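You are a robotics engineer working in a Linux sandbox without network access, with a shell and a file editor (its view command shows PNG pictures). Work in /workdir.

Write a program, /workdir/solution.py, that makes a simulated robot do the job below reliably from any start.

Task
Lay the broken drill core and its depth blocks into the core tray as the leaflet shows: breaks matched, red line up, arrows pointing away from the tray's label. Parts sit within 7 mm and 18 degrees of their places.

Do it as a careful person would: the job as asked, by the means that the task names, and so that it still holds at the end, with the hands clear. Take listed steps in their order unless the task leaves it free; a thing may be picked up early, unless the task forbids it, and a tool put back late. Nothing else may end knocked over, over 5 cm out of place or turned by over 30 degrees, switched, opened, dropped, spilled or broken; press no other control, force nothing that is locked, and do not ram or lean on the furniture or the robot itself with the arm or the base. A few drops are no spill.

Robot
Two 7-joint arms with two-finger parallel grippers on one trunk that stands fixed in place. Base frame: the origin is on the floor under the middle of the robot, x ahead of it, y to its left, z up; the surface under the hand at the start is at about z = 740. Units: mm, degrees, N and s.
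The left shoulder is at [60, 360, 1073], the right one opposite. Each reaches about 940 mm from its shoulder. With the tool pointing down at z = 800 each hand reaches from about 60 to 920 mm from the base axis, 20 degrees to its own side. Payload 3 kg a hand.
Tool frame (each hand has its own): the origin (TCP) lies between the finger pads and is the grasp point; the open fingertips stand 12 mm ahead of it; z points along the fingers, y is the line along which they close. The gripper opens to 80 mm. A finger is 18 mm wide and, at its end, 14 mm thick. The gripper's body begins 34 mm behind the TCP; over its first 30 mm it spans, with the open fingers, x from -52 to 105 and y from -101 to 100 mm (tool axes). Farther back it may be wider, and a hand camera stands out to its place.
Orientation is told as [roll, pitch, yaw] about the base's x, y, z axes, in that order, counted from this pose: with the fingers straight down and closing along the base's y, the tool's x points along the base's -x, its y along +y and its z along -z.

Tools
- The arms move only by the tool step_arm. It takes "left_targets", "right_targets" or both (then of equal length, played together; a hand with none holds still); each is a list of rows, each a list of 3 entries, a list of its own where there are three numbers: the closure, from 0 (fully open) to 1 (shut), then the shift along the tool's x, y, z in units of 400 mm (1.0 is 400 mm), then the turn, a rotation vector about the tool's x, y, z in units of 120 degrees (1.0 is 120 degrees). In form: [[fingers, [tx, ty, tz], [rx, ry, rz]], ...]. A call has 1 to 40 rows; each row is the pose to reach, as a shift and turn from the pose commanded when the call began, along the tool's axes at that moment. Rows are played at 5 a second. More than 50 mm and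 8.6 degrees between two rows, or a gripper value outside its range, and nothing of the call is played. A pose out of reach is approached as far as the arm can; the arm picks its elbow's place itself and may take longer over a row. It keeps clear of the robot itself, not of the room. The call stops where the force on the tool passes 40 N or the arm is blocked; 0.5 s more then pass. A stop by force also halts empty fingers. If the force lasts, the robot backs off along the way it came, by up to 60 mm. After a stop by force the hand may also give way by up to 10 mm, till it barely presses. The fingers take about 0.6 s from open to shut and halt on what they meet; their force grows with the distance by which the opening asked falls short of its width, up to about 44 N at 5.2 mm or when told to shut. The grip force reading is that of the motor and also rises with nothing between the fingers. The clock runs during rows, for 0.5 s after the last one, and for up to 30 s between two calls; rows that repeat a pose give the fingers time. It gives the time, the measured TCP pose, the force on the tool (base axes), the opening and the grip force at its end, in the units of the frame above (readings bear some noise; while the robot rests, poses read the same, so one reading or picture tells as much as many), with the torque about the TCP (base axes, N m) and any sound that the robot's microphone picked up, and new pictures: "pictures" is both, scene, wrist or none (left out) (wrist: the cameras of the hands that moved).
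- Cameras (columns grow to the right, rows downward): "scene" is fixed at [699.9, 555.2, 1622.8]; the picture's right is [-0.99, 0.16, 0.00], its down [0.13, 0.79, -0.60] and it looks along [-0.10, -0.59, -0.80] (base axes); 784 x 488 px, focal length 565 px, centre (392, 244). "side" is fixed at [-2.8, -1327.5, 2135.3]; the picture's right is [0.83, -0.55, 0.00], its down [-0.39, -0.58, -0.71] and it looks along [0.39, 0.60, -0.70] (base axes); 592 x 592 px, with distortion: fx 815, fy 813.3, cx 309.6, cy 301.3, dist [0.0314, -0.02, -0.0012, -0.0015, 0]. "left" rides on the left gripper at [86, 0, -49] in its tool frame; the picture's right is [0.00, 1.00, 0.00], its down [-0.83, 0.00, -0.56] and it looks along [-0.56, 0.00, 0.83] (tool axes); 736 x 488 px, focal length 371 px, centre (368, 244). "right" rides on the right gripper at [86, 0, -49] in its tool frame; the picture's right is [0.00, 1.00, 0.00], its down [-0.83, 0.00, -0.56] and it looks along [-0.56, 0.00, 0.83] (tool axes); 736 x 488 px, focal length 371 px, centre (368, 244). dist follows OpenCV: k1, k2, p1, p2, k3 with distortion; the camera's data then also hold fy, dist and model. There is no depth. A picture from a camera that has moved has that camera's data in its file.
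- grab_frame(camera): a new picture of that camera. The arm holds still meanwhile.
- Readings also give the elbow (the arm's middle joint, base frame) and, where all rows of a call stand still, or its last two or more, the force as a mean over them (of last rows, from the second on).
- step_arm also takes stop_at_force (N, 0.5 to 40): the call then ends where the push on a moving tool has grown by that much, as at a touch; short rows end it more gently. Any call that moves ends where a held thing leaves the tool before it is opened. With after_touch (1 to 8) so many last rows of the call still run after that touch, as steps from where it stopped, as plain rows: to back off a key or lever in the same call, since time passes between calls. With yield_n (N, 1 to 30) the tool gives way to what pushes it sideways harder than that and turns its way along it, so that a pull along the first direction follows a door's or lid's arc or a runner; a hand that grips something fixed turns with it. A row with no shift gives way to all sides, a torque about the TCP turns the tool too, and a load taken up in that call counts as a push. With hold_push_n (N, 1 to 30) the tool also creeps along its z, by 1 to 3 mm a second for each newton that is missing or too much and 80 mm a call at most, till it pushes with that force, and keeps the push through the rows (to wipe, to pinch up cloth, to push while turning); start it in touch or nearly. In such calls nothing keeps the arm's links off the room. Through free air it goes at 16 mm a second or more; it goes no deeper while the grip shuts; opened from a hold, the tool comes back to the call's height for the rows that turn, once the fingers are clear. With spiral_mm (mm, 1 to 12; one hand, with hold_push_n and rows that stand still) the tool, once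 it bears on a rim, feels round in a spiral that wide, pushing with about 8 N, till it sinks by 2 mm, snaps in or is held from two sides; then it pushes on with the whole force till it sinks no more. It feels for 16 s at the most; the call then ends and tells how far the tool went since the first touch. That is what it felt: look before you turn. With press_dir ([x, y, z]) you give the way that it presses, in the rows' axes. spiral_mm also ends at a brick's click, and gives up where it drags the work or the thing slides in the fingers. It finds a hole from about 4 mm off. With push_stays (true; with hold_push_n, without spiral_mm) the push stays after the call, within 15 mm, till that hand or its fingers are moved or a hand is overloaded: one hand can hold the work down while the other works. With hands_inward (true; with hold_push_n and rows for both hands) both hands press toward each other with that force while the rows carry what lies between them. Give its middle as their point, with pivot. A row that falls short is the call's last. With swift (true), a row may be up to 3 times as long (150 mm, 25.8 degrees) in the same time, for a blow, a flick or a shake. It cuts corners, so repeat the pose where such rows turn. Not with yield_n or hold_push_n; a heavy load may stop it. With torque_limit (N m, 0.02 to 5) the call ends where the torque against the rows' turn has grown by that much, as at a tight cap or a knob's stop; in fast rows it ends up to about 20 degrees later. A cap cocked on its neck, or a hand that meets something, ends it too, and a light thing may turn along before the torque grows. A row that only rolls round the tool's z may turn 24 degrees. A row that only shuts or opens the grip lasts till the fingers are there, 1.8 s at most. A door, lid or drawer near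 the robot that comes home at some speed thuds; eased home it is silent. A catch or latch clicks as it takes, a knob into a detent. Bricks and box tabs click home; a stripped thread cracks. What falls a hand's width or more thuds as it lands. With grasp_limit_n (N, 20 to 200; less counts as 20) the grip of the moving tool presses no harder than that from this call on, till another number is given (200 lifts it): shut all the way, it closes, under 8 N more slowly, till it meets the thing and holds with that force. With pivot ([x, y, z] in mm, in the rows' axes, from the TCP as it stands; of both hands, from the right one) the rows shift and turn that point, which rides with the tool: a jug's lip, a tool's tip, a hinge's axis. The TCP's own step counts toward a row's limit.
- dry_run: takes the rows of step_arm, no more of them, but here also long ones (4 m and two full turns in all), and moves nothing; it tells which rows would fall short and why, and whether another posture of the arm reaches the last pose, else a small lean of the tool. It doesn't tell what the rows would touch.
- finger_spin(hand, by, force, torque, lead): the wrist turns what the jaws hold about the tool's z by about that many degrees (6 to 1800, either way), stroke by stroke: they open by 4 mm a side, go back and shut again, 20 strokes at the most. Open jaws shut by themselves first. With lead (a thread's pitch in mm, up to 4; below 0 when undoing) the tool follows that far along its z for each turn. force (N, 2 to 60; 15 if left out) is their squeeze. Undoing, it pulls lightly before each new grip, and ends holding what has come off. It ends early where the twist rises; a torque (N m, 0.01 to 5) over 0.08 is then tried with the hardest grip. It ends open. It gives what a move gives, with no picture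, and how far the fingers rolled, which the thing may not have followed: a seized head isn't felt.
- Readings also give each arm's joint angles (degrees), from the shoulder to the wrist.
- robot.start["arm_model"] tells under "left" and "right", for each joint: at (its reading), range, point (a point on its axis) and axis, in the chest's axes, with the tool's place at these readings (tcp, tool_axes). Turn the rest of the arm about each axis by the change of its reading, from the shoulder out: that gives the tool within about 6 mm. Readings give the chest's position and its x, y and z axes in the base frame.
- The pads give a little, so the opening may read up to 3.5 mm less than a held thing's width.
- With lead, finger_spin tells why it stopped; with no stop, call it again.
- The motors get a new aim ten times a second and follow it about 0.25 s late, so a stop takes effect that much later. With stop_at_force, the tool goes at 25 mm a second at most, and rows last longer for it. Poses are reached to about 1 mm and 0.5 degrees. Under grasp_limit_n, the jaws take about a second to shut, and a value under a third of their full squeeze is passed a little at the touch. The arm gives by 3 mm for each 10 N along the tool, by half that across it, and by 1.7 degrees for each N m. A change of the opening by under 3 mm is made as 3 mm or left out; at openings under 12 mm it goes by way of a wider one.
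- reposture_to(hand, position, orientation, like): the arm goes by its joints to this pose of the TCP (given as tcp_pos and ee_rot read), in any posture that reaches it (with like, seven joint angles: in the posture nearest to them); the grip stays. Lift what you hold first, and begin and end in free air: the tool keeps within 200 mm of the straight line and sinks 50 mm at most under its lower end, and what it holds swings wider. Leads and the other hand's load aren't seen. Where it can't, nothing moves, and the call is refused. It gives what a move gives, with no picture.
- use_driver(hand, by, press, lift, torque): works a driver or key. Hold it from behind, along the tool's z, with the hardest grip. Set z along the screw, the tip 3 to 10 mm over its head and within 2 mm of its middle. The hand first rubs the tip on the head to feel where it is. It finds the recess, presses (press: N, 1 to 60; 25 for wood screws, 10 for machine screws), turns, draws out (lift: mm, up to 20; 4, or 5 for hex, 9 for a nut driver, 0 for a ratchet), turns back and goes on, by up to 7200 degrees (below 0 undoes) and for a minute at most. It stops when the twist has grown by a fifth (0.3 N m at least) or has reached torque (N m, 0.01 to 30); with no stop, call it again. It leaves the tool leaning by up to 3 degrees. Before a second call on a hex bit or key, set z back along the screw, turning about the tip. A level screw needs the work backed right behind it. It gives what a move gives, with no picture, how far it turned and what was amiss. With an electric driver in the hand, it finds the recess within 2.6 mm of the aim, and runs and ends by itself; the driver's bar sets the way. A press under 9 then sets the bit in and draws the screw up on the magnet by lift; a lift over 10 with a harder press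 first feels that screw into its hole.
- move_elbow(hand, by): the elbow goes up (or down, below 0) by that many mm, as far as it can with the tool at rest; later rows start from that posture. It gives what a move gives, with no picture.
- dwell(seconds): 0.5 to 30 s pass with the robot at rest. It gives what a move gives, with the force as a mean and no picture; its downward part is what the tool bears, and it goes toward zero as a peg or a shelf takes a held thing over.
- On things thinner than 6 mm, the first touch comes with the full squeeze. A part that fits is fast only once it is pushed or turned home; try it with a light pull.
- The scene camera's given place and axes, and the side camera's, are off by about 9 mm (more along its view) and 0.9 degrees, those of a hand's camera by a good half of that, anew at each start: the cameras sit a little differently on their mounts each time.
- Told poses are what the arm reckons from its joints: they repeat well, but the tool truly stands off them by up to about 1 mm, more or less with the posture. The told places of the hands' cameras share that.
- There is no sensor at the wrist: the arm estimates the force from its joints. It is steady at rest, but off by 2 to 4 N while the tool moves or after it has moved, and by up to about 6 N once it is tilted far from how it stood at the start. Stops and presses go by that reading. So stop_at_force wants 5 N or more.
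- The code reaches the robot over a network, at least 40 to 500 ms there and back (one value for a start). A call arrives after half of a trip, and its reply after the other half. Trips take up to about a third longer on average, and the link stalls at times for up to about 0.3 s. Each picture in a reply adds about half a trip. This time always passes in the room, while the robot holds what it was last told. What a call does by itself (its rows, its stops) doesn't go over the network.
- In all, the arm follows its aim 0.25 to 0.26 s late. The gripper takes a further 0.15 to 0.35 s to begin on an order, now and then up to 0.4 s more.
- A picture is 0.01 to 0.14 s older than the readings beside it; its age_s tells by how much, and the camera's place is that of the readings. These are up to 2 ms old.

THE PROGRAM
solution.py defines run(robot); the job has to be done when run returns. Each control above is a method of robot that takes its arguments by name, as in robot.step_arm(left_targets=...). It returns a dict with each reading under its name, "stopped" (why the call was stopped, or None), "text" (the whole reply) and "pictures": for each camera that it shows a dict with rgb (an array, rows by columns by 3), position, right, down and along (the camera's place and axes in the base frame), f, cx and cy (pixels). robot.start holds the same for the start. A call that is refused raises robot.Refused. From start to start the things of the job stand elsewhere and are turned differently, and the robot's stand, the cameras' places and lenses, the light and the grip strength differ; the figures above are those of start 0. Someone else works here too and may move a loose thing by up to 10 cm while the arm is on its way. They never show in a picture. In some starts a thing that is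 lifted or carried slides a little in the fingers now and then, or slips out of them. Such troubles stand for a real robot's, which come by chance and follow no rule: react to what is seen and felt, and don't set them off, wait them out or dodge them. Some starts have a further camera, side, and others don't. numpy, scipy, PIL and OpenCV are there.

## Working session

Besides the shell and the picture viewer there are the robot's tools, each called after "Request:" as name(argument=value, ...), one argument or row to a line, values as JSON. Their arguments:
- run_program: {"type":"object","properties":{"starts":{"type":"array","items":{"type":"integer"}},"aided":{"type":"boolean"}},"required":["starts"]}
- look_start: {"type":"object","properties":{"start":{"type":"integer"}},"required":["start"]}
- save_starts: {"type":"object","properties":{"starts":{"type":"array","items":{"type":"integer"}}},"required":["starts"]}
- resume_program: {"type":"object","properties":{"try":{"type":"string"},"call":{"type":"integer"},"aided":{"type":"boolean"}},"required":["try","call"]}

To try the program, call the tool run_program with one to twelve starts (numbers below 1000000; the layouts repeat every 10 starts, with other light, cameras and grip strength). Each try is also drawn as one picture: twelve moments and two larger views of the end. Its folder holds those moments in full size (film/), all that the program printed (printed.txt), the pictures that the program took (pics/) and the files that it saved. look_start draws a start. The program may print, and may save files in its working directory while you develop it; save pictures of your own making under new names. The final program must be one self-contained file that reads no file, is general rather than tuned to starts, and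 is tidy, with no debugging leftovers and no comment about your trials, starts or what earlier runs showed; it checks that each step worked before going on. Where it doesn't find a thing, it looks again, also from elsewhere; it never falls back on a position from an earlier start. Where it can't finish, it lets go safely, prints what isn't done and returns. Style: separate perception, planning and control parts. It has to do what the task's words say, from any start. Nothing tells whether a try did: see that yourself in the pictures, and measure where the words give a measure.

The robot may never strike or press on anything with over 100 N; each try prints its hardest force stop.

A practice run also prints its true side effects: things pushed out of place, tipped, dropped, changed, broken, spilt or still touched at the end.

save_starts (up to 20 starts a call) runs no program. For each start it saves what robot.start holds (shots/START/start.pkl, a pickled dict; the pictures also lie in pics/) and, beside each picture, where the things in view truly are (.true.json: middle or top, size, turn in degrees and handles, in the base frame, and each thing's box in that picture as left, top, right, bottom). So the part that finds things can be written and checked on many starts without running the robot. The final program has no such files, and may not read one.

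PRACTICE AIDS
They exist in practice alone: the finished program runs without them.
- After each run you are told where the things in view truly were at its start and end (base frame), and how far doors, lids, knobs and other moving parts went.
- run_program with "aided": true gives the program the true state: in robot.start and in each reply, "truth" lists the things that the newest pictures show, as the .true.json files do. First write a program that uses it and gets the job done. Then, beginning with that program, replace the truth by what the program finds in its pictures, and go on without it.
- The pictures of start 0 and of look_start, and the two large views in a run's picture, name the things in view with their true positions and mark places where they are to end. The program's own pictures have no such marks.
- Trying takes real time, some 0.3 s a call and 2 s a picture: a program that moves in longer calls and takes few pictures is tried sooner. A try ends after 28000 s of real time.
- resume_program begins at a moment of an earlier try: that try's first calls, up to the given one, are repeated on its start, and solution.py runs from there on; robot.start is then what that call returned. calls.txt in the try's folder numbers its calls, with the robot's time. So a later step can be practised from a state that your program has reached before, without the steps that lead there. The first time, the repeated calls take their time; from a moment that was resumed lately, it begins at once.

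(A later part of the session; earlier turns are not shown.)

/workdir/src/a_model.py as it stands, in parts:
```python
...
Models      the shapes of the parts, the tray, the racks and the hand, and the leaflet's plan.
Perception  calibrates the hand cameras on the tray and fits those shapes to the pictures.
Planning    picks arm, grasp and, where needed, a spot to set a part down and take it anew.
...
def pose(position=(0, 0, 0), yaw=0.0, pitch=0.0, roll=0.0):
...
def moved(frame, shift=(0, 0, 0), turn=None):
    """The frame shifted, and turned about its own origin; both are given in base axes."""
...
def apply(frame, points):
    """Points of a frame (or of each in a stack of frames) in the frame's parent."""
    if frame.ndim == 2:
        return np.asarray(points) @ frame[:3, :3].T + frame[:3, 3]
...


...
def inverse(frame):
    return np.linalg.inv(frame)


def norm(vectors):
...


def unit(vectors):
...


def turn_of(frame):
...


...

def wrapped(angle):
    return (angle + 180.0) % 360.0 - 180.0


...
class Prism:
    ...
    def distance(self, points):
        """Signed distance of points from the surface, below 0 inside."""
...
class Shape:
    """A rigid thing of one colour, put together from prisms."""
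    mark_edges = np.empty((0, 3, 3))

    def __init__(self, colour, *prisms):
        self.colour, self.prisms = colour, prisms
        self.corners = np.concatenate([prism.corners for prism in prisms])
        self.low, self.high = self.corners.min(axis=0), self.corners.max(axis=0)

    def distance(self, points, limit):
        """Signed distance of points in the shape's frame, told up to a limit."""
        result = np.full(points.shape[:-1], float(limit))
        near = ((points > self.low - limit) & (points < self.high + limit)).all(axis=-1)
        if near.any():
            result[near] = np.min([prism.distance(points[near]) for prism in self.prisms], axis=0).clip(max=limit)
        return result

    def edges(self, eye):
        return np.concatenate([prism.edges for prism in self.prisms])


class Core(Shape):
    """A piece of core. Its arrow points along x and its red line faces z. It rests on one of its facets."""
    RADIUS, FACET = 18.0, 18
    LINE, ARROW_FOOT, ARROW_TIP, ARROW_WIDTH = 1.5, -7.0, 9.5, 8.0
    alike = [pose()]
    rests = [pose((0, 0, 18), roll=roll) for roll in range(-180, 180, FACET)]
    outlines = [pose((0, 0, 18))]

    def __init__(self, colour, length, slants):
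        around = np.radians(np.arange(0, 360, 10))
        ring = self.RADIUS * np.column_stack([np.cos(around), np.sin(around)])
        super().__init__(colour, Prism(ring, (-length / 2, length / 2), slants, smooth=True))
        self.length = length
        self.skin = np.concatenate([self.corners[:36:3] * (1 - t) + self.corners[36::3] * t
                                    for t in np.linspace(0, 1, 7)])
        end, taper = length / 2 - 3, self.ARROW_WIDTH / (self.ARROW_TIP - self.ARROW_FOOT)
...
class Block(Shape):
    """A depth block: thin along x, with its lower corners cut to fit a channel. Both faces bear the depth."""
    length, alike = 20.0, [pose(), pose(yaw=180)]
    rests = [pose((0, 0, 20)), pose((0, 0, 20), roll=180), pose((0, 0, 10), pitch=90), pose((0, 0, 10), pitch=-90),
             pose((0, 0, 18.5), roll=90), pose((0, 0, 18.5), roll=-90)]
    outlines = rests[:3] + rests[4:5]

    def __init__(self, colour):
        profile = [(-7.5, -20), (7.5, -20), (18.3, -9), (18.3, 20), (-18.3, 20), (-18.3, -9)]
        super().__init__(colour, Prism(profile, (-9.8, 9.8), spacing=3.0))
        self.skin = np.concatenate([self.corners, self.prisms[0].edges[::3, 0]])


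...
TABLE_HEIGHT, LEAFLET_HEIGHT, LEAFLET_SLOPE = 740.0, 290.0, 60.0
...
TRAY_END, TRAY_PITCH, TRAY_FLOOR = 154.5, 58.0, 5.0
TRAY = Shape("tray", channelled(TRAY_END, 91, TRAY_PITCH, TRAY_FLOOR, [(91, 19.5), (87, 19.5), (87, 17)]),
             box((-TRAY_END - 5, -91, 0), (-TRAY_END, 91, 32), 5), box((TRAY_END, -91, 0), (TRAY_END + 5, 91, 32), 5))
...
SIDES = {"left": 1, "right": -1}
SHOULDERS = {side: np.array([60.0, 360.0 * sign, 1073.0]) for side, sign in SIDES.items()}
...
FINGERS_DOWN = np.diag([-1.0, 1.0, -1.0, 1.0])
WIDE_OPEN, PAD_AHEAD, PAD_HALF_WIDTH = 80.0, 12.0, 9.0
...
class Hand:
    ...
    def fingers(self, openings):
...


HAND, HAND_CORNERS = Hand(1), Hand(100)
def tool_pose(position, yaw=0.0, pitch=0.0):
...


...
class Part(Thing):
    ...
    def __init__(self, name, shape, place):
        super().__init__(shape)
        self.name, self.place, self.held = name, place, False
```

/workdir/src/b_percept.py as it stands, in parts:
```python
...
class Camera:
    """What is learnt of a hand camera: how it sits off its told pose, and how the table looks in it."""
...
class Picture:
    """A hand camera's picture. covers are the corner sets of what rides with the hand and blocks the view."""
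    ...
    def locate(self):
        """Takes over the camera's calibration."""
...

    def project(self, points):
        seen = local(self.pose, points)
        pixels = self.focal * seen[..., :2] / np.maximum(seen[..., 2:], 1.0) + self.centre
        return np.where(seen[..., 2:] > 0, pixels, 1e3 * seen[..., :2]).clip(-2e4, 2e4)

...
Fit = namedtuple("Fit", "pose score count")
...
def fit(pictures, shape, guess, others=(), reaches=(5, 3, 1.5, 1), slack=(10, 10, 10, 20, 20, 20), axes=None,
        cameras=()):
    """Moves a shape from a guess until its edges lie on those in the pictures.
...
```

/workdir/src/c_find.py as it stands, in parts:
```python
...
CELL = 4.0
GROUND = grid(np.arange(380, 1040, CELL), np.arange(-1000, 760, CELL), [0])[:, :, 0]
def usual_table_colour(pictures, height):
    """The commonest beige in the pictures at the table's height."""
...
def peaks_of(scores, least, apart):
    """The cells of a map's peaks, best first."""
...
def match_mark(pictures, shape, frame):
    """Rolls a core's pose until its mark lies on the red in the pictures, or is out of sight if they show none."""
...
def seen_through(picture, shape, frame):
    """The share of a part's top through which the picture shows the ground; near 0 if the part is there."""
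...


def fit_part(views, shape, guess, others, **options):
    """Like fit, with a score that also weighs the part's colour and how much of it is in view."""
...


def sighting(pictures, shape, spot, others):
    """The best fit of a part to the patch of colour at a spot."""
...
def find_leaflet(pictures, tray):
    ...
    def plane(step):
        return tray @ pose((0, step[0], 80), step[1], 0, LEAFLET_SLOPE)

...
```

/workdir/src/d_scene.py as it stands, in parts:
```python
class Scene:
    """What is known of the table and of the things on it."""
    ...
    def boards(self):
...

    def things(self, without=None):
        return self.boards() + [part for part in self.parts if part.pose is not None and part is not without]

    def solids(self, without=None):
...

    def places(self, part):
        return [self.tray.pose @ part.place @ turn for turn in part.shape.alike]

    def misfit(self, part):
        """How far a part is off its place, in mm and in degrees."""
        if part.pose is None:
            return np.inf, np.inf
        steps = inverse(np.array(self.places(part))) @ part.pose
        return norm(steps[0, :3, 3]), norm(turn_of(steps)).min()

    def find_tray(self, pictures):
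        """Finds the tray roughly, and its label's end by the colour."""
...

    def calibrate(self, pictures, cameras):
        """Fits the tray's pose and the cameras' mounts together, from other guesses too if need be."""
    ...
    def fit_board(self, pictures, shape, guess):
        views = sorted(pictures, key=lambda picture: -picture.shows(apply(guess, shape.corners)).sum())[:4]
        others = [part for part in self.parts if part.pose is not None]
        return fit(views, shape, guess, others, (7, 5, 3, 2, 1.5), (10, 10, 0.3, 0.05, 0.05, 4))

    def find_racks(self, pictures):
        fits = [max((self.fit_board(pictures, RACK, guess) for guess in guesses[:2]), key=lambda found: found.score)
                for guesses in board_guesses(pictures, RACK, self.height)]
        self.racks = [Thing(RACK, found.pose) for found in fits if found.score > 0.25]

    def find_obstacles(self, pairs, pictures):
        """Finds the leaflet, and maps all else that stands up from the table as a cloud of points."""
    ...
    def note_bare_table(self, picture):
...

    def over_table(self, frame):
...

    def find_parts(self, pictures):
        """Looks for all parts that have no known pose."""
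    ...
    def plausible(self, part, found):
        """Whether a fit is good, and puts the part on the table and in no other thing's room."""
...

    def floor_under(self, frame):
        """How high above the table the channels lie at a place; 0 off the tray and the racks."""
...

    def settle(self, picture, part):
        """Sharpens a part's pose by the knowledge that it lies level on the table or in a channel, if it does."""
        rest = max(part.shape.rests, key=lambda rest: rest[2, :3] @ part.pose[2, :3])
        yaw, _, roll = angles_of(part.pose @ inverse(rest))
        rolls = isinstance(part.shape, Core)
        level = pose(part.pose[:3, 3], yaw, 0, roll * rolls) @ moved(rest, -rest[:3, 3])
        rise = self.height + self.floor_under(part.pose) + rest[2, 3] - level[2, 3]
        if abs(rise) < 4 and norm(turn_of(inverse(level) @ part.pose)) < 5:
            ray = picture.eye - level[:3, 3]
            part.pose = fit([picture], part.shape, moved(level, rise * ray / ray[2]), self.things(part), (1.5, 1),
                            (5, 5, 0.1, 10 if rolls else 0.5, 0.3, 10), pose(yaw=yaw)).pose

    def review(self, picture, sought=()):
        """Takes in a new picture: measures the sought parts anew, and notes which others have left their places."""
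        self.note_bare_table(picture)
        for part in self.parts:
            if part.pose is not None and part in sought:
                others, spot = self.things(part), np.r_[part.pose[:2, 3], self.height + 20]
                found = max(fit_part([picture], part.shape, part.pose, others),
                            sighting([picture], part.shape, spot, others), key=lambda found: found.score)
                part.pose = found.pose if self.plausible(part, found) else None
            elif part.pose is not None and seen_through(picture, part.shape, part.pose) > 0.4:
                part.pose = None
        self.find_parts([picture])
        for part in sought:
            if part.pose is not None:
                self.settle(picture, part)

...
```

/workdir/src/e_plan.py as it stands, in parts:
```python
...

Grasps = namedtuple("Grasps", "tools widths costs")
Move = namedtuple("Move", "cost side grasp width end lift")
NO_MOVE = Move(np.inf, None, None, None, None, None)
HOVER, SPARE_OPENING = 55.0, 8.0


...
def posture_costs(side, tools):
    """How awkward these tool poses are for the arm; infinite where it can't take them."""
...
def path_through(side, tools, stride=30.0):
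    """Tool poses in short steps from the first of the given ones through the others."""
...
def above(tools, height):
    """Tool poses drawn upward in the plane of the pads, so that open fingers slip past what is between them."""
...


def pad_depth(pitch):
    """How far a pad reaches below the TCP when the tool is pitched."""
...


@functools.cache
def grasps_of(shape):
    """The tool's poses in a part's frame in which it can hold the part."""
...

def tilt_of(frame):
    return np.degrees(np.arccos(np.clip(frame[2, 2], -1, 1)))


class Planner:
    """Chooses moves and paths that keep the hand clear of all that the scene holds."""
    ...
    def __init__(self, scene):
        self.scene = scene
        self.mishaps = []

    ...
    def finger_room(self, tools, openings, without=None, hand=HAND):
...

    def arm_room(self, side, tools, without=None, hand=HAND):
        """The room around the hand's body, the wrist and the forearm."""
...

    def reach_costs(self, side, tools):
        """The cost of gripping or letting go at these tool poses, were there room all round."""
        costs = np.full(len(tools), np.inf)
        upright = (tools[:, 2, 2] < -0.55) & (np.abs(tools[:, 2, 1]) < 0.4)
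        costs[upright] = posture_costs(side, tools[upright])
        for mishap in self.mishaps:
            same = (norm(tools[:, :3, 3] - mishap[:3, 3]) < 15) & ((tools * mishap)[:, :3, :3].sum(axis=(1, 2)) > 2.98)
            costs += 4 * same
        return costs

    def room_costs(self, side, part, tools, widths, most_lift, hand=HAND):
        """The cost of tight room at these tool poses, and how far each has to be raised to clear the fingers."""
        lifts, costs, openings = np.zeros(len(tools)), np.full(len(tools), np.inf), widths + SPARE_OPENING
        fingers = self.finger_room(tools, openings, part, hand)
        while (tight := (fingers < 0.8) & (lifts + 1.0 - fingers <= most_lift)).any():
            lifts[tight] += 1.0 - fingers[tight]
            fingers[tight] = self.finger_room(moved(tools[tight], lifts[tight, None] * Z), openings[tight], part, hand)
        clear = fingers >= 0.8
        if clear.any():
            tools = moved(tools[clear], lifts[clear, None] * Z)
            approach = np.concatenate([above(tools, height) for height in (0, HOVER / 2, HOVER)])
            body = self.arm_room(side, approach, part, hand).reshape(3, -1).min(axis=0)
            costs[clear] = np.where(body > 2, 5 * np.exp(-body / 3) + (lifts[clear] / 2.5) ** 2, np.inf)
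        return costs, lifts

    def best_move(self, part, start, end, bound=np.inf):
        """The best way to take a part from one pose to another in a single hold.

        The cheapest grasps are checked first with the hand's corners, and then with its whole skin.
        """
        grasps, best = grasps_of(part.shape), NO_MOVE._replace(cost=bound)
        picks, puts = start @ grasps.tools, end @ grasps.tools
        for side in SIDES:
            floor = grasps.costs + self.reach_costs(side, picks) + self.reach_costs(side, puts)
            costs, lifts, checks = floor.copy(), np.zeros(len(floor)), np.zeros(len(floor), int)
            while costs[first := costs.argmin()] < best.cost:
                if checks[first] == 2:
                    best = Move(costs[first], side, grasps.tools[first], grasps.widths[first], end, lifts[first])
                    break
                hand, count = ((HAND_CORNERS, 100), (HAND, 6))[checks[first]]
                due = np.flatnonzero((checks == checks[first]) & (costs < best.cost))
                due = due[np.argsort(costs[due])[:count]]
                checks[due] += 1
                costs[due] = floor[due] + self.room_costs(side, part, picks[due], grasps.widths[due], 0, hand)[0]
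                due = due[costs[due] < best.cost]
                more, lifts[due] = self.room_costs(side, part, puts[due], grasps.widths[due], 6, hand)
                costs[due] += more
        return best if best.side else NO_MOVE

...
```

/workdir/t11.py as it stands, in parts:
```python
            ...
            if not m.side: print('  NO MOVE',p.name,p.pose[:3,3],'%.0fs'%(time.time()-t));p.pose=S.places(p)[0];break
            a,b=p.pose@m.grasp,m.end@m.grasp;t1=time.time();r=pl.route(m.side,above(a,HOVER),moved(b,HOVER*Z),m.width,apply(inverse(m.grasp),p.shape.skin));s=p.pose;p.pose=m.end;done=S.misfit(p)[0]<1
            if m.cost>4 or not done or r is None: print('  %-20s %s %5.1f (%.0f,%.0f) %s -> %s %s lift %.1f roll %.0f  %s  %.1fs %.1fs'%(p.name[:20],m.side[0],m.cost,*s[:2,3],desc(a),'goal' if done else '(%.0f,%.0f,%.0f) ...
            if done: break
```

```bash
cd /workdir; df -h . | tail -1; python - <<'E'
s=open('src/e_plan.py').read()
s=s.replace('''Grasps = namedtuple("Grasps", "tools widths costs")
Move = namedtuple("Move", "cost side grasp width end lift")
NO_MOVE = Move(np.inf, None, None, None, None, None)
HOVER, SPARE_OPENING = 55.0, 8.0
''','''Grasps = namedtuple("Grasps", "tools openings costs")
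Move = namedtuple("Move", "cost part side grasp opening end lift", defaults=[None] * 6)
NO_MOVE = Move(np.inf)
HOVER, SPARE_OPENING = 55.0, 8.0
''')
i=s.index('@functools.cache\ndef grasps_of');j=s.index('def tilt_of')
s=s[:i]+'''def grasps_from(holds):
    """Each hold is a frame on the part, how far the pads reach past it, the tool's pitch, the opening and a cost."""
    tools = [frame @ pose((0, 0, pad_depth(pitch) - bite), 0, pitch) @ tool_pose((0, 0, 0), flip)
             for frame, bite, pitch, _, _ in holds for flip in (0, 180)]
    return Grasps(np.array(tools), *np.repeat([hold[3:] for hold in holds], 2, axis=0).T)


def some_of(grasps, chosen):
    return Grasps(*(values[chosen] for values in grasps))


@functools.cache
def square_grasps(shape):
    """The tool's poses in a part's frame in which the pads lie flat on the part."""
    if isinstance(shape, Core):
        return grasps_from([
            (pose((x, 0, 0), roll=roll), bite, pitch, 2 * Core.RADIUS + SPARE_OPENING, cost + (x / 11) ** 2)
            for x in (0, -12, 12, -24, 24) if abs(x) < shape.length / 2 - 12
            for roll in np.arange(-180, 180, 4.5) for pitch in range(-50, 51, 10)
            for bite, cost in ((9.0, 0.0), (4.8, 0.4), (2.8, 1.5 + abs(pitch) / 10))])
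    return grasps_from([
        (pose(yaw=yaw, pitch=quarter), bite, pitch, 2 * half_width + SPARE_OPENING, cost)
        for yaw, half_width in ((0, shape.high[1]), (90, shape.high[0])) for quarter in range(0, 360, 90)
        for pitch in range(-45, 46, 15) for bite, cost in ((6.0, 0.0), (-1.0, 0.4), (-8.5, 1.5))
        if quarter == 0 or bite > 0])


@functools.cache
def skew_grasps(shape):
    """Grasps aslant across a core or by its ends. They only serve to bring it out of an awkward spot."""
    grasps = grasps_from([(pose(roll=roll) @ pose(yaw=skew, roll=lean), 9.0, pitch, WIDE_OPEN, cost + abs(lean) / 10)
                          for skew, cost in ((90, 0), (20, 1), (-20, 1), (35, 2), (-35, 2)) for lean in (-8, 0, 8)
                          for roll in range(-180, 180, Core.FACET) for pitch in range(-50, 51, 10)])
    return some_of(grasps, shape.distance(apply(grasps.tools, HAND.fingers(WIDE_OPEN)), 4).min(axis=1) > 3)


'''+s[j:]
s=s.replace("def room_costs(self, side, part, tools, widths, most_lift, hand=HAND):","def room_costs(self, side, part, tools, openings, most_lift, hand=HAND):")
s=s.replace("lifts, costs, openings = np.zeros(len(tools)), np.full(len(tools), np.inf), widths + SPARE_OPENING","lifts, costs = np.zeros(len(tools)), np.full(len(tools), np.inf)")
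i=s.index('    def best_move')
s=s[:i]+'''    def best_move(self, part, start, ends, bound=np.inf, grasps=None, sides=SIDES):
        """The best way to take a part in a single hold from a pose to any of some (pose, extra cost) pairs.

        The cheapest grasps are checked first with the hand's corners, and then with its whole skin.
        """
        grasps, best = grasps or square_grasps(part.shape), Move(bound)
        options = {}
        for side in sides:
            costs = grasps.costs + self.reach_costs(side, start @ grasps.tools)
            options[side] = some_of(grasps._replace(costs=costs), costs < bound)
        for (end, extra), side in itertools.product(ends, sides):
            tools, openings, floor = some_of(options[side], options[side].costs + extra < best.cost)
            picks, puts = start @ tools, end @ tools
            floor = floor + extra + self.reach_costs(side, puts)
            costs, lifts, checks = floor.copy(), np.zeros(len(floor)), np.zeros(len(floor), int)
            while costs.min(initial=np.inf) < best.cost:
                first = costs.argmin()
                if checks[first] == 2:
                    best = Move(costs[first], part, side, tools[first], openings[first], end, lifts[first])
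                    break
                hand, count = ((HAND_CORNERS, 100), (HAND, 6))[checks[first]]
                due = np.flatnonzero((checks == checks[first]) & (costs < best.cost))
                due = due[np.argsort(costs[due])[:count]]
                checks[due] += 1
                costs[due] = floor[due] + self.room_costs(side, part, picks[due], openings[due], 0, hand)[0]
                due = due[costs[due] < best.cost]
                more, lifts[due] = self.room_costs(side, part, puts[due], openings[due], 6, hand)
                costs[due] += more
        return best if best.side else NO_MOVE

    def goals(self, part, rolls=(0, -4.5, 4.5)):
        """The poses in which a part may be let go at its place; a core rights itself from a slight roll."""
        return [(place @ pose(roll=roll), (roll / 2.5) ** 2) for place in self.scene.places(part)
                for roll in (rolls if isinstance(part.shape, Core) else [0])]

    def free_spots(self, part):
        """Places on the bare table with much room around them, near the robot's middle."""
        points = GROUND + self.scene.height * Z
        bare = self.scene.bare.copy()
        for thing in self.scene.solids():
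            bare[thing.distance(points + 10 * Z, 8) < 6] = thing is part and not self.scene.floor_under(part.pose)
        space = ndimage.distance_transform_edt(ndimage.binary_closing(bare)) * CELL
        farthest = np.max([norm((points - shoulder)[..., :2]) for shoulder in SHOULDERS.values()], axis=0)
        worth = (space > 30) * (np.minimum(space, 70) - np.maximum(farthest - 760, 0) / 8)
        return [points[cell] for cell in itertools.islice(peaks_of(worth, 0, 50), 8)]

    def rests(self, part, attitudes, in_tray=True):
        """Free poses, each with a cost, in which a part can be set down to be taken anew; the cheapest first."""
        rests = [(pose(spot, yaw) @ rest, 2 + 0.3 * rank + 1.5 * abs(np.sin(np.radians(yaw))) + tilt_of(rest) / 2)
                 for rank, spot in enumerate(self.free_spots(part)) for rest in attitudes for yaw in range(0, 360, 45)]
        if in_tray and min(map(tilt_of, attitudes)) < 1:
            rests += [(self.scene.tray.pose @ pose((x, y, part.place[2, 3]), yaw), 0.0)
                      for x in range(-90, 91, 45) for y in (-TRAY_PITCH, 0) if y < part.place[1, 3] for yaw in (0, 180)]
        skins = apply(np.reshape([rest for rest, _ in rests], (-1, 4, 4)), part.shape.skin)
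        free = self.room(skins + 2 * Z, part) > 0.5
        for other in self.scene.known_parts(part):
            free &= other.distance(skins, 20).min(axis=1) > 18
        return sorted(itertools.compress(rests, free), key=lambda pair: pair[1])

    def move_on(self, part):
        """The move that takes a part to its place, or else to a rest from which that is easier."""
        goals = self.goals(part)
        best, found = self.best_move(part, part.pose, goals), 0
        if best.cost < self.REGRASP + 4:
            return best
        attitudes = [rest for rest in part.shape.rests_near(part.pose) if tilt_of(rest) < tilt_of(part.pose) + 9]
        for rest, extra in self.rests(part, attitudes):
            bound = best.cost - self.REGRASP
            if bound <= extra or found == 5:
                break
            move = self.best_move(part, part.pose, [(rest, extra)], bound)
            if move.side:
                own, *others = part.shape.rests_near(rest)
                righter = [(rest @ inverse(own) @ other, self.REGRASP + tilt_of(other) / 3)
                           for other in others if tilt_of(other) < tilt_of(rest) - 9]
                onward = self.best_move(part, rest, goals + righter, bound - move.cost)
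                if onward.side:
                    best, found = move._replace(cost=move.cost + onward.cost + self.REGRASP), found + 1
        return best

    def move_aside(self, part):
        """A move that takes a part, as it lies, to a free spot of the table."""
        rests = [(rest, extra) for rest, extra in self.rests(part, part.shape.rests_near(part.pose)[:1], False)
                 if norm((rest - part.pose)[:2, 3]) > 100]
        for grasps in [square_grasps] + [skew_grasps] * isinstance(part.shape, Core):
            if self.can_take(part, grasps(part.shape)):
                return self.best_move(part, part.pose, rests, grasps=grasps(part.shape))
        return NO_MOVE

    def can_take(self, part, grasps=None):
        return bool(self.best_move(part, part.pose, [(part.pose, 0.0)], 30, grasps).side)

    def next_move(self, part):
        """The next move toward laying a part. It may be that of another part, which is in the way."""
        def loose_within(frame, distance):
            gaps = {other: other.distance(apply(frame, part.shape.skin), distance).min()
                    for other in self.scene.known_parts(part) if self.scene.misfit(other)[0] > 12}
            return sorted((other for other in gaps if gaps[other] < distance), key=gaps.get)

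        moves = itertools.chain(map(self.move_aside, loose_within(self.scene.places(part)[0], 15)),
                                map(self.move_on if self.can_take(part) else self.move_aside, [part]),
                                map(self.move_aside, loose_within(part.pose, 90)))
        return next((move for move in moves if move.side), NO_MOVE)

    def refined(self, move):
        """Much the same move, fitted to the pose that its part is now known to have."""
        grasps = (skew_grasps if move.opening == WIDE_OPEN else square_grasps)(move.part.shape)
        ends = self.goals(move.part) if self.scene.misfit(move.part, move.end)[0] < 1 else [(move.end, 0.0)]
        return self.best_move(move.part, move.part.pose, ends, move.cost + 8,
                              some_of(grasps, alike(grasps.tools, move.grasp, 15, 20)), [move.side])

    def release(self, move, ends):
        """The move, its part already held, led to the best of some (pose, extra cost) pairs."""
        if not ends:
            return NO_MOVE
        tools = np.array([end for end, _ in ends]) @ move.grasp
        costs, lifts = self.room_costs(move.side, move.part, tools, np.full(len(ends), move.opening), 8)
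        costs += self.reach_costs(move.side, tools) + [extra for _, extra in ends]
        best = costs.argmin()
        return move._replace(cost=costs[best], end=ends[best][0], lift=lifts[best]) if costs[best] < np.inf else NO_MOVE

    def entry(self, part, end):
        """The shift along the tray at which a part comes down clear of its neighbours."""
        shifts = np.arange(-10, 24, 0.5)[:, None] * self.scene.tray.pose[:3, 0]
        room = self.room(apply(end, part.shape.corners) + 8 * Z + shifts[:, None], part, 3.5)
        return shifts[np.argmax(room - 0.02 * norm(shifts))]

    def route(self, side, start, goal, opening, load=None):
        """A clear path between two tool poses, or None. load is a held part's points in the tool's frame."""
        def drawn_in(tool, pull):
            return moved(tool, rise * Z + pull * unit((SHOULDERS[side] - tool[:3, 3]) * [1, 1, 0]))

        best, least = None, np.inf
        for rise, first, last in sorted(itertools.product((0, 20, 50, 100, 170), *[(0, 50, 110, 200)] * 2), key=sum):
            cost = (2 * rise + first + last) / 40
            if cost < least:
                path = path_through(side, [start, drawn_in(start, first), drawn_in(goal, last), goal])
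                room = np.minimum(self.arm_room(side, path), self.finger_room(path, opening))
                if load is not None:
                    room = np.minimum(room, self.room(apply(path, load)))
                    cost += sum(not self.scene.over_table(tool) for tool in path)
                cost += np.sum(((16 - room[1:-1]) / 6) ** 4)
                if cost < least and room.min() > min(1.5, room[0] - 1) and posture_costs(side, path[1:]).sum() < np.inf:
                    best, least = path, cost
        return best
'''
s=s.replace('''        for mishap in self.mishaps:
            same = (norm(tools[:, :3, 3] - mishap[:3, 3]) < 15) & ((tools * mishap)[:, :3, :3].sum(axis=(1, 2)) > 2.98)
            costs += 4 * same
        return costs''','''        return costs + sum(5 * alike(tools, mishap, 15, 12) for mishap in self.mishaps[side])''')
s=s.replace("self.mishaps = []","self.mishaps = {side: [] for side in SIDES}")
open('src/e_plan.py','w').write(s)

s=open('src/a_model.py').read()
s=s.replace('''def wrapped(angle):''','''def alike(frames, other, distance, angle):
    """Whether frames lie within a distance and an angle of another."""
    cosines = ((frames * other)[..., :3, :3].sum(axis=(-1, -2)) - 1) / 2
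    return (norm((frames - other)[..., :3, 3]) < distance) & (cosines > np.cos(np.radians(angle)))


def wrapped(angle):''')
s=s.replace('''        return np.concatenate([prism.edges for prism in self.prisms])
''','''        return np.concatenate([prism.edges for prism in self.prisms])

    def rests_near(self, frame):
        """The ways of lying into which one grasp can turn the shape from a pose, the nearest first."""
        turns = np.degrees(np.arccos(np.clip([rest[2, :3] @ frame[2, :3] for rest in self.rests], -1, 1)))
        return [self.rests[i] for i in np.argsort(turns) if turns[i] < turns.min() + self.most_turn]
''')
s=s.replace('''    """A rigid thing of one colour, put together from prisms."""
    mark_edges = np.empty((0, 3, 3))
''','''    """A rigid thing of one colour, put together from prisms. rests are the ways in which it lies on a table."""
    mark_edges, symmetries, rests, most_turn = np.empty((0, 3, 3)), [pose()], [pose()], 100
''')
s=s.replace("    alike = [pose()]\n","").replace("    outlines = [pose((0, 0, 18))]\n","    outlines, most_turn = [pose((0, 0, 18))], 42\n").replace("length, alike = 20.0, [pose(), pose(yaw=180)]","symmetries = [pose(), pose(yaw=180)]")
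open('src/a_model.py','w').write(s)

s=open('src/c_find.py').read()
s=s.replace("return tray @ pose((0, step[0], 80), step[1], 0, LEAFLET_SLOPE)","return pose(tray[:3, 3] + (step[0], 0, 80), step[1] - 90, 0, LEAFLET_SLOPE)")
open('src/c_find.py','w').write(s)

s=open('src/d_scene.py').read()
s=s.replace('''    def things(self, without=None):
        return self.boards() + [part for part in self.parts if part.pose is not None and part is not without]
''','''    def known_parts(self, without=None):
        return [part for part in self.parts if part.pose is not None and part is not without]

    def things(self, without=None):
        return self.boards() + self.known_parts(without)
''').replace("part.shape.alike","part.shape.symmetries")
s=s.replace('''    def misfit(self, part):
        """How far a part is off its place, in mm and in degrees."""
        if part.pose is None:
            return np.inf, np.inf
        steps = inverse(np.array(self.places(part))) @ part.pose
''','''    def misfit(self, part, frame=None):
        """How far a part is, or would be at some pose, off its place, in mm and in degrees."""
        frame = part.pose if frame is None else frame
        if frame is None:
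            return np.inf, np.inf
        steps = inverse(np.array(self.places(part))) @ frame
''')
s=s.replace('''        others = [part for part in self.parts if part.pose is not None]
        return fit(views, shape, guess, others, (7''','''        return fit(views, shape, guess, self.known_parts(), (7''')
s=s.replace("        rest = max(part.shape.rests, key=lambda rest: rest[2, :3] @ part.pose[2, :3])\n","        rest = part.shape.rests_near(part.pose)[0]\n")
s=s.replace('''    def find_racks(self''','''    def check_tray(self, picture):
        """Measures the tray anew from close by, and tells whether it is still there."""
        found = fit([picture], TRAY, self.tray.pose, self.known_parts(), (4, 2, 1, 1), (0.5, 2, 0.1, 0.02, 0.02, 0.3))
        if found.score > self.SURE:
            self.tray.pose = moved(found.pose, (self.height - found.pose[2, 3]) * Z)
        return found.score > self.SURE or found.count < 30

    def find_racks(self''')
open('src/d_scene.py','w').write(s)
E
cat > src/f_control.py <<'E'


# ======================================================================================
# Control
# ======================================================================================

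class Arm:
    """One arm with its gripper and its camera."""
    ROWS_A_CALL, GUARD_FORCE = 22, 10.0

    def __init__(self, robot, side):
        self.robot, self.side, self.camera = robot, side, Camera()
        self.home = tool_pose((340, 430 * SIDES[side], 1060))
        self.opening = WIDE_OPEN
        self.read(robot.start)

    def read(self, reply):
        roll, pitch, yaw = reply[f"{self.side}_ee_rot"]
        self.pose = pose(reply[f"{self.side}_tcp_pos"], yaw, pitch, roll) @ FINGERS_DOWN
        self.gap = reply[f"{self.side}_finger_gap"]

    @property
    def holding(self):
        return self.opening == 0 and self.gap > 10

    def follow(self, path, **options):
        """Plays tool poses row by row, and tells whether the tool came to the last one."""
        for tools in np.array_split(path, np.ceil(len(path) / self.ROWS_A_CALL)):
            steps = inverse(self.pose) @ tools[[*range(len(tools)), -1]]
            rows = [[float(1 - self.opening / WIDE_OPEN), (step[:3, 3] / 400).tolist(), (turn_of(step) / 120).tolist()]
                    for step in steps]
            self.read(self.robot.step_arm(**{f"{self.side}_targets": rows}, **options))
            if not alike(self.pose, tools[-1], 3, 1.5):
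                return False
        return True

    def move(self, *tools):
        return self.follow(path_through(self.side, [self.pose, *tools]))

    def feel(self, *tools):
        """Like move, but slowly, and only until the tool meets something."""
        return self.follow(path_through(self.side, [self.pose, *tools], 5.0), stop_at_force=self.GUARD_FORCE)

    def grip(self, opening):
        self.opening = opening
        self.follow(np.array([self.pose] * 2))

    def look(self):
        reply = self.robot.grab_frame(camera=self.side)
        self.read(reply)
        boxes = apply(self.pose, HAND_CORNERS.fingers(self.gap)).reshape(2, -1, 8, 3)
        covers = [np.concatenate(pair) for finger in boxes for pair in itertools.pairwise(finger)]
        return Picture(reply["pictures"][self.side], self.camera, covers)


class Job:
    """Lays the parts in the leaflet's order."""
    TRIES, GOOD_FIT, PASSABLE_FIT = 12, (4.0, 10.0), (6.0, 15.0)

    def __init__(self, robot):
        self.arms = {side: Arm(robot, side) for side in SIDES}
        self.scene = Scene()
        self.planner = Planner(self.scene)

    def run(self):
        if not any(self.survey(shift) for shift in (0 * X, -40 * X + 60 * Y, -60 * Y - 60 * Z)):
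            return
        for _ in range(3):
            for part in self.undone():
                self.lay(part)
            self.inspect()
            if not self.undone():
                return

    def undone(self):
        return [part for part in self.scene.parts if not self.sits(part, self.PASSABLE_FIT)]

    def sits(self, part, limits):
        return np.less(self.scene.misfit(part), limits).all()

    def survey(self, shift):
        """Looks the table over from high up and from close by, and maps all that is on it."""
        scene, cameras = self.scene, [arm.camera for arm in self.arms.values()]
        self.arms["right"].move(self.arms["right"].home)
        high = self.tour({side: [tool_pose(shift + (480, y + aside, 1200), 0, -6) for y in ys for aside in (35, -35)]
                          for side, ys in (("left", [300]), ("right", [-150, -560]))})
        for camera in cameras:
            camera.table_colour = usual_table_colour([view for view in high if view.camera is camera], scene.height)
        if not scene.find_tray(high):
            return False
        low = self.tour({side: self.tray_views(side) + self.table_views(side) for side in SIDES})
        if not scene.calibrate(low, cameras):
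            return False
        for picture in high + low:
            picture.locate()
            scene.note_bare_table(picture)
        scene.find_racks(low)
        scene.find_parts(low)
        scene.find_obstacles(list(zip(high[::2], high[1::2])), high + low)
        return True

    def tour(self, views):
        """Pictures from poses high enough to need no planning, one arm after the other."""
        pictures = []
        for side, tools in views.items():
            arm = self.arms[side]
            for tool in tools:
                arm.move(tool)
                pictures.append(arm.look())
            arm.move(arm.home)
        return pictures

    def tray_views(self, side):
        """Poses that show an end of the tray from several sides."""
        spot, sign = self.scene.tray.pose[:3, 3] + (-85, 130 * SIDES[side], 160), SIDES[side]
        return [tool_pose(spot, 85 * sign), tool_pose(spot + 30 * X, 0, -15), tool_pose(spot - 20 * X, 0, 12),
                tool_pose(spot + 20 * sign * Y, -85 * sign)]

    def table_views(self, side):
        return [tool_pose(self.scene.tray.pose[:3, 3] + (-210, y * SIDES[side], 280), 0, -6) for y in (60, 270, 470)]

    def travel(self, arm, goal, load=None):
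        """Brings a hand to a pose by a clear path, with the other arm out of the way."""
        for other in self.arms.values():
            if other is not arm and not alike(other.pose, other.home, 30, 10):
                self.go(other, other.home)
        return self.go(arm, goal, load)

    def go(self, arm, goal, load=None):
        path = self.planner.route(arm.side, arm.pose, goal, max(arm.opening, arm.gap), load)
        return path is not None and arm.follow(path)

    def search(self, part):
        """Looks for a part: about where it was seen last, and then all over the table."""
        spots = [] if part.last_seen is None else [part.last_seen]
        views = [tool_pose(np.r_[spot[:2], self.scene.height] + (-back, 0, height), 0, -6)
                 for spot in spots for back, height in ((70, 170), (150, 260))]
        views += [view for side in SIDES for view in self.table_views(side)]
        views += [tool_pose(self.scene.tray.pose[:3, 3] + (x, y, 180), 0, -6)
                  for x, y in ((10, -330), (-190, -420), (-190, -150), (-190, 150), (-190, 420), (10, 330))]
        for view in views:
            arm = self.nearest_arm(view)
            if self.travel(arm, view):
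                self.scene.review(arm.look())
                if part.pose is not None:
                    return True
        return False

    def nearest_arm(self, tool):
        return min(self.arms.values(), key=lambda arm: 100 * min(posture_costs(arm.side, tool[None])[0], 100)
                   + norm((arm.pose - tool)[:3, 3]) + norm((arm.home - tool)[:3, 3]))

    def lay(self, part):
        for _ in range(self.TRIES):
            if part.pose is None and not self.search(part) or self.sits(part, self.GOOD_FIT):
                return
            move = self.planner.next_move(part)
            if not move.side:
                return
            move = self.approach(move)
            if move.side and self.pick(move):
                self.put(move)

    def approach(self, move):
        """Takes a close look at a part from above its grasp, and gives the move as it should then be made."""
        arm, part, expected = self.arms[move.side], move.part, move.part.pose
        arm.opening = move.opening
        if not self.travel(arm, above(expected @ move.grasp, HOVER)):
            self.planner.mishaps[arm.side].append(expected @ move.grasp)
            return NO_MOVE
        self.scene.review(arm.look(), [part])
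        if part.pose is None or not alike(part.pose, expected, 12, 15):
            return NO_MOVE
        return self.planner.refined(move)

    def pick(self, move):
        arm, part, tool = self.arms[move.side], move.part, move.part.pose @ move.grasp
        if arm.move(above(tool, HOVER - 10)) and arm.feel(tool):
            arm.grip(0)
            if not arm.holding or move.opening < WIDE_OPEN and abs(arm.gap + SPARE_OPENING - move.opening) > 4:
                arm.grip(move.opening)
        part.held = arm.holding
        if part.held:
            part.lose()
        else:
            self.planner.mishaps[arm.side].append(tool)
        arm.move(above(arm.pose, HOVER + tool[2, 3] - arm.pose[2, 3]))
        return self.still_held(arm, part)

    def still_held(self, arm, part):
        if part.held:
            part.held, part.last_seen = arm.holding, arm.pose[:3, 3]
            if not part.held:
                arm.opening = WIDE_OPEN / 2
        return part.held

    def put(self, move):
        """Carries the held part to the move's end and lets it go there, or else at some free spot."""
        arm, part = self.arms[move.side], move.part
        to_place = self.scene.misfit(part, move.end)[0] < 1
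        for attempt in range(5):
            hover = above(move.end @ move.grasp, HOVER)
            arrived = self.travel(arm, hover, apply(inverse(move.grasp), part.shape.skin))
            picture = arm.look()
            if not self.still_held(arm, part):
                return
            if move.opening < WIDE_OPEN:
                move = move._replace(grasp=self.scene.measure_grasp(picture, part, arm.pose, move.grasp))
            picture.cover(apply(arm.pose @ inverse(move.grasp), 1.1 * part.shape.corners))
            self.scene.check_tray(picture)
            self.scene.review(picture)
            ends = self.planner.goals(part, np.arange(-6, 6.1, 1.5)) if to_place else [(move.end, 0.0)]
            ready = self.planner.release(move, [pair for pair in ends if alike(pair[0], move.end, 15, 30)])
            if arrived and ready.side and self.lower(arm, ready):
                return self.let_go(arm, ready)
            if not self.still_held(arm, part):
                return
            self.planner.mishaps[arm.side].append(move.end @ move.grasp)
            if attempt or not ready.side:
                spare = self.planner.release(move, self.planner.rests(part, part.shape.rests_near(move.end), False))
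                if spare.side:
                    move, to_place = spare, False
        self.touch_down(arm)
        return self.let_go(arm, move)

    def lower(self, arm, move):
        """Brings the held part down clear of its neighbours, and then up against them."""
        tool = moved(move.end @ move.grasp, max(move.lift, 0.5) * Z)
        entry = moved(tool, self.planner.entry(move.part, move.end) + 2 * Z)
        if arm.move(above(entry, HOVER - 10)):
            arm.feel(entry, entry, moved(tool, 2 * Z), tool)
        if alike(arm.pose, tool, 4, 3) or alike(arm.pose, entry, 3, 3):
            return True
        arm.move(above(arm.pose, HOVER + tool[2, 3] - arm.pose[2, 3]))
        return False

    def touch_down(self, arm):
        arm.feel(moved(arm.pose, (self.scene.height + PAD_AHEAD - arm.pose[2, 3]) * Z))

    def let_go(self, arm, move):
        """Opens the hand, draws it back and looks how the part has come to lie."""
        move.part.pose, move.part.held = arm.pose @ inverse(move.grasp), False
        arm.grip(move.opening)
        arm.move(above(arm.pose, 15), above(arm.pose, HOVER))
        self.scene.review(arm.look(), [move.part])

    def inspect(self):
        """Measures all parts in the tray once more from above."""
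        for x in (-80, 80):
            view = tool_pose(apply(self.scene.tray.pose, (x, 0, 150)) - 25 * X, 0, 8)
            arm = self.nearest_arm(view)
            if self.travel(arm, view):
                picture = arm.look()
                self.scene.check_tray(picture)
                self.scene.review(picture, [part for part in self.scene.parts
                                            if part.place[0, 3] * x > 0 and self.scene.misfit(part)[0] < 20])

    def finish(self):
        """Sets down whatever is still held, takes the hands clear and tells what isn't done."""
        for part in self.undone():
            print(f"Not done: the {part.name} is not at its place in the tray.")
        for arm in self.arms.values():
            if arm.holding:
                self.touch_down(arm)
                arm.grip(min(arm.gap + SPARE_OPENING, WIDE_OPEN))
                arm.move(above(arm.pose, HOVER))
            if not alike(arm.pose, arm.home, 30, 10):
                self.go(arm, arm.home)


def run(robot):
    job = Job(robot)
    try:
        job.run()
    except robot.Refused as refusal:
        print(f"The robot refused a move: {refusal}")
    finally:
        job.finish()
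E
python - <<'E'
s=open('/workdir/src/a_model.py').read()
s=s.replace('''        self.name, self.place, self.held = name, place, False
''','''        self.name, self.place = name, place
        self.held, self.last_seen = False, None

    def lose(self):
        self.pose, self.last_seen = None, self.pose[:3, 3]
''')
open('/workdir/src/a_model.py','w').write(s)
s=open('/workdir/src/b_percept.py').read()
s=s.replace('''    def project(self, points):''','''    def cover(self, corners):
        self.covers.append(corners)
        self.locate()

    def project(self, points):''')
open('/workdir/src/b_percept.py','w').write(s)
s=open('/workdir/src/d_scene.py').read()
i=s.index('    def review(')
s=s[:i]+'''    def measure(self, picture, part):
        """Fits a part anew near its known pose, or notes that it isn't there."""
        shape, others = part.shape, self.things(part)
        fits = [fit_part([picture], shape, part.pose, others)]
        if isinstance(shape, Core):
            fits.append(fit_part([picture], shape, match_mark([picture], shape, fits[0].pose), others))
        if max(found.score for found in fits) < 0.7:
            fits.append(sighting([picture], shape, np.r_[part.pose[:2, 3], self.height + 20], others))
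        fits = [found for found in fits if self.plausible(part, found)]
        if fits:
            frames = max(fits, key=lambda found: found.score).pose @ np.array(shape.symmetries)
            part.pose = frames[norm(turn_of(inverse(part.pose) @ frames)).argmin()]
            self.settle(picture, part)
        else:
            part.lose()

    def review(self, picture, sought=()):
        """Takes in a new picture: measures the sought parts anew, and notes which others have left or turned up."""
        self.note_bare_table(picture)
        for part in self.known_parts():
            if part not in sought and seen_through(picture, part.shape, part.pose) > 0.4:
                part.lose()
        for part in sought:
            self.measure(picture, part)
        self.find_parts([picture])

    def measure_grasp(self, picture, part, tool, grasp):
        """The tool's pose in the frame of the part that it holds, as the picture shows it."""
        slack = (4, 0.4, 4, 6 if isinstance(part.shape, Core) else 1, 8, 1)
        best = Fit(tool @ inverse(grasp), self.SURE, 0)
        for x, z, pitch in [(0, 0, 0)] + list(itertools.product((0, -10, 10), (4,), (0, -15, 15))):
            guess = tool @ pose((x, 0, z), 0, pitch) @ inverse(grasp)
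            best = max(best, fit([picture], part.shape, guess, slack=slack, axes=tool), key=lambda found: found.score)
            if best.score > 0.7:
                break
        return inverse(best.pose) @ tool
'''
open('/workdir/src/d_scene.py','w').write(s)
s=open('/workdir/t11.py').read()
s=s.replace("a,b=p.pose@m.grasp","q=p;p=m.part;a,b=p.pose@m.grasp").replace("m.width","m.opening").replace("            if done: break","            p=q\n            if done: break").replace("m.side[0],m.cost","m.side[0]+' SKEW'*int(m.opening==80),m.cost")
open('/workdir/t11.py','w').write(s)
E
(timeout 280 python -u t11.py 2 9 5 > o0.txt 2>&1 & timeout 280 python -u t11.py 1 3 > o1.txt 2>&1; wait); cat o0.txt o1.txt
```

```text
/dev/vda        252G  2.1G   80G   3% /
layout 2
  short laterite piece r  15.8 (658,-593) tilt 33 lean -13 -> goal tilt 31 lean -9 lift 5.5 roll -4  23 z829  0.7s 2.8s
  short sandstone piec l  20.6 (853,179) tilt 17 lean 14 -> (532,-136,180) tilt 17 lean 14 lift 0.0 roll 0  17 z823  5.0s 0.0s
  long sandstone piece r   6.8 (700,-473) tilt 0 lean 0 -> goal tilt 5 lean -5 lift 0.7 roll 5  10 z832  1.5s 0.3s
  short limestone piec l SKEW   6.6 (851,366) tilt 12 lean -7 -> (544,308,180) tilt 12 lean -7 lift 0.0 roll 0  20 z817  2.3s 0.1s
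layout 9
  yellow depth block   r   4.4 (543,-304) tilt 30 lean -0 -> goal tilt 30 lean 0 lift 0.0 roll 0  22 z844  0.1s 3.9s
  short laterite piece r  19.3 (632,-296) tilt 0 lean 0 -> (715,31,-90) tilt 0 lean -0 lift 0.0 roll 0  15 z829  3.1s 0.6s
  short laterite piece l   6.8 (715,31) tilt 0 lean 0 -> goal tilt 5 lean 5 lift 0.7 roll 5  3 z828  0.3s 0.2s
  short sandstone piec r  12.1 (632,193) tilt 0 lean 0 -> goal tilt 5 lean 5 lift 0.7 roll 5  36 z881  0.1s 5.5s
  long sandstone piece r   6.8 (700,-423) tilt 0 lean 0 -> goal tilt 5 lean -5 lift 0.7 roll 5  10 z831  0.3s 0.5s
  NO MOVE short marl piece [ 952.09 -344.66  758.84] 0s
  long basalt piece    l SKEW  58.0 (922,273) tilt 42 lean -8 -> (540,248,0) tilt 41 lean -7 lift 0.0 roll 90  44 z840  0.5s 9.2s
  long basalt piece    l  62.0 (540,248) tilt 18 lean 18 -> (540,248,180) tilt 18 lean -18 lift 0.0 roll 54  27 z821  5.2s 0.1s
  long basalt piece    l  27.1 (540,248) tilt 18 lean -18 -> (532,-176,0) tilt 18 lean 18 lift 0.0 roll 18  29 z841  1.3s 0.1s
layout 5
  long laterite piece  l  24.4 (897,81) tilt 35 lean 18 -> (556,-272,0) tilt 35 lean 18 lift 0.0 roll 0  18 z823  4.5s 0.1s
  long sandstone piece r   6.8 (700,-624) tilt 0 lean 0 -> goal tilt 5 lean -5 lift 0.7 roll 5  10 z831  0.6s 0.4s
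  short marl piece     r SKEW  12.7 (890,-639) tilt 41 lean -7 -> (556,-272,180) tilt 41 lean -7 lift 0.0 roll 0  NOROUTE  0.4s 5.4s
  short limestone piec l  19.0 (902,194) tilt 27 lean -18 -> (556,-272,0) tilt 27 lean -18 lift 0.0 roll 0  21 z823  0.5s 0.0s
  long basalt piece    r  13.2 (570,161) tilt 9 lean 9 -> goal tilt 9 lean -9 lift 3.5 roll 5  27 z848  0.2s 0.5s
  short granite piece  r   4.4 (655,252) tilt 20 lean -0 -> goal tilt 20 lean -0 lift 2.2 roll 0  24 z828  0.1s 0.6s
layout 1
  short laterite piece r  20.4 (682,-296) tilt 0 lean 0 -> (604,-168,180) tilt 0 lean 0 lift 0.0 roll 0  14 z829  3.7s 0.2s
  short laterite piece l   5.9 (604,-168) tilt 13 lean 9 -> goal tilt 13 lean 9 lift 3.5 roll 0  19 z829  0.1s 0.9s
  long laterite piece  l  25.3 (904,195) tilt 30 lean 0 -> (588,180,180) tilt 30 lean 0 lift 0.0 roll 0  12 z819  4.7s 0.1s
  long laterite piece  r   7.0 (588,180) tilt 13 lean -9 -> goal tilt 13 lean -9 lift 3.5 roll 0  15 z829  0.1s 0.7s
  short sandstone piec l  25.9 (919,296) tilt 25 lean 22 -> (604,-168,0) tilt 25 lean 22 lift 0.0 roll 0  20 z823  1.7s 0.1s
  short sandstone piec r   4.4 (604,-168) tilt 9 lean -9 -> goal tilt 9 lean -9 lift 3.5 roll 0  14 z828  0.1s 0.6s
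  short limestone piec r   6.5 (606,263) tilt 13 lean -9 -> goal tilt 13 lean -9 lift 3.5 roll 0  21 z829  0.4s 0.4s
  long granite piece   r   3.0 (818,-306) tilt 10 lean 0 -> (604,-168,0) tilt 10 lean 0 lift 0.0 roll 0  14 z830  1.7s 0.0s
  short basalt piece   r SKEW  14.3 (925,-368) tilt 41 lean 7 -> (596,184,0) tilt 41 lean 7 lift 0.0 roll 0  48 z819  0.4s 2.2s
  short granite piece  l   6.1 (686,434) tilt 11 lean -4 -> goal tilt 11 lean -4 lift 2.6 roll 0  20 z827  0.5s 0.2s
layout 3
  short marl piece     r   3.1 (819,-541) tilt 10 lean 0 -> (592,48,0) tilt 10 lean 0 lift 0.0 roll 0  23 z830  1.0s 0.1s
  NO MOVE short laterite piece [ 908.97 -543.84  758.05] 0s
  long laterite piece  l  21.5 (748,338) tilt 22 lean 9 -> (584,-228,0) tilt 22 lean 9 lift 0.0 roll 0  26 z842  5.8s 0.3s
  long sandstone piece r   7.5 (750,-524) tilt 0 lean 0 -> goal tilt 5 lean 5 lift 0.7 roll 5  10 z830  0.4s 0.6s
  long marl piece      l   4.7 (681,225) tilt 20 lean 0 -> goal tilt 20 lean 0 lift 0.0 roll 0  12 z831  0.1s 0.1s
  short granite piece  l  23.8 (916,206) tilt 25 lean 22 -> (592,36,180) tilt 25 lean 22 lift 0.0 roll 0  17 z823  1.1s 0.1s
```

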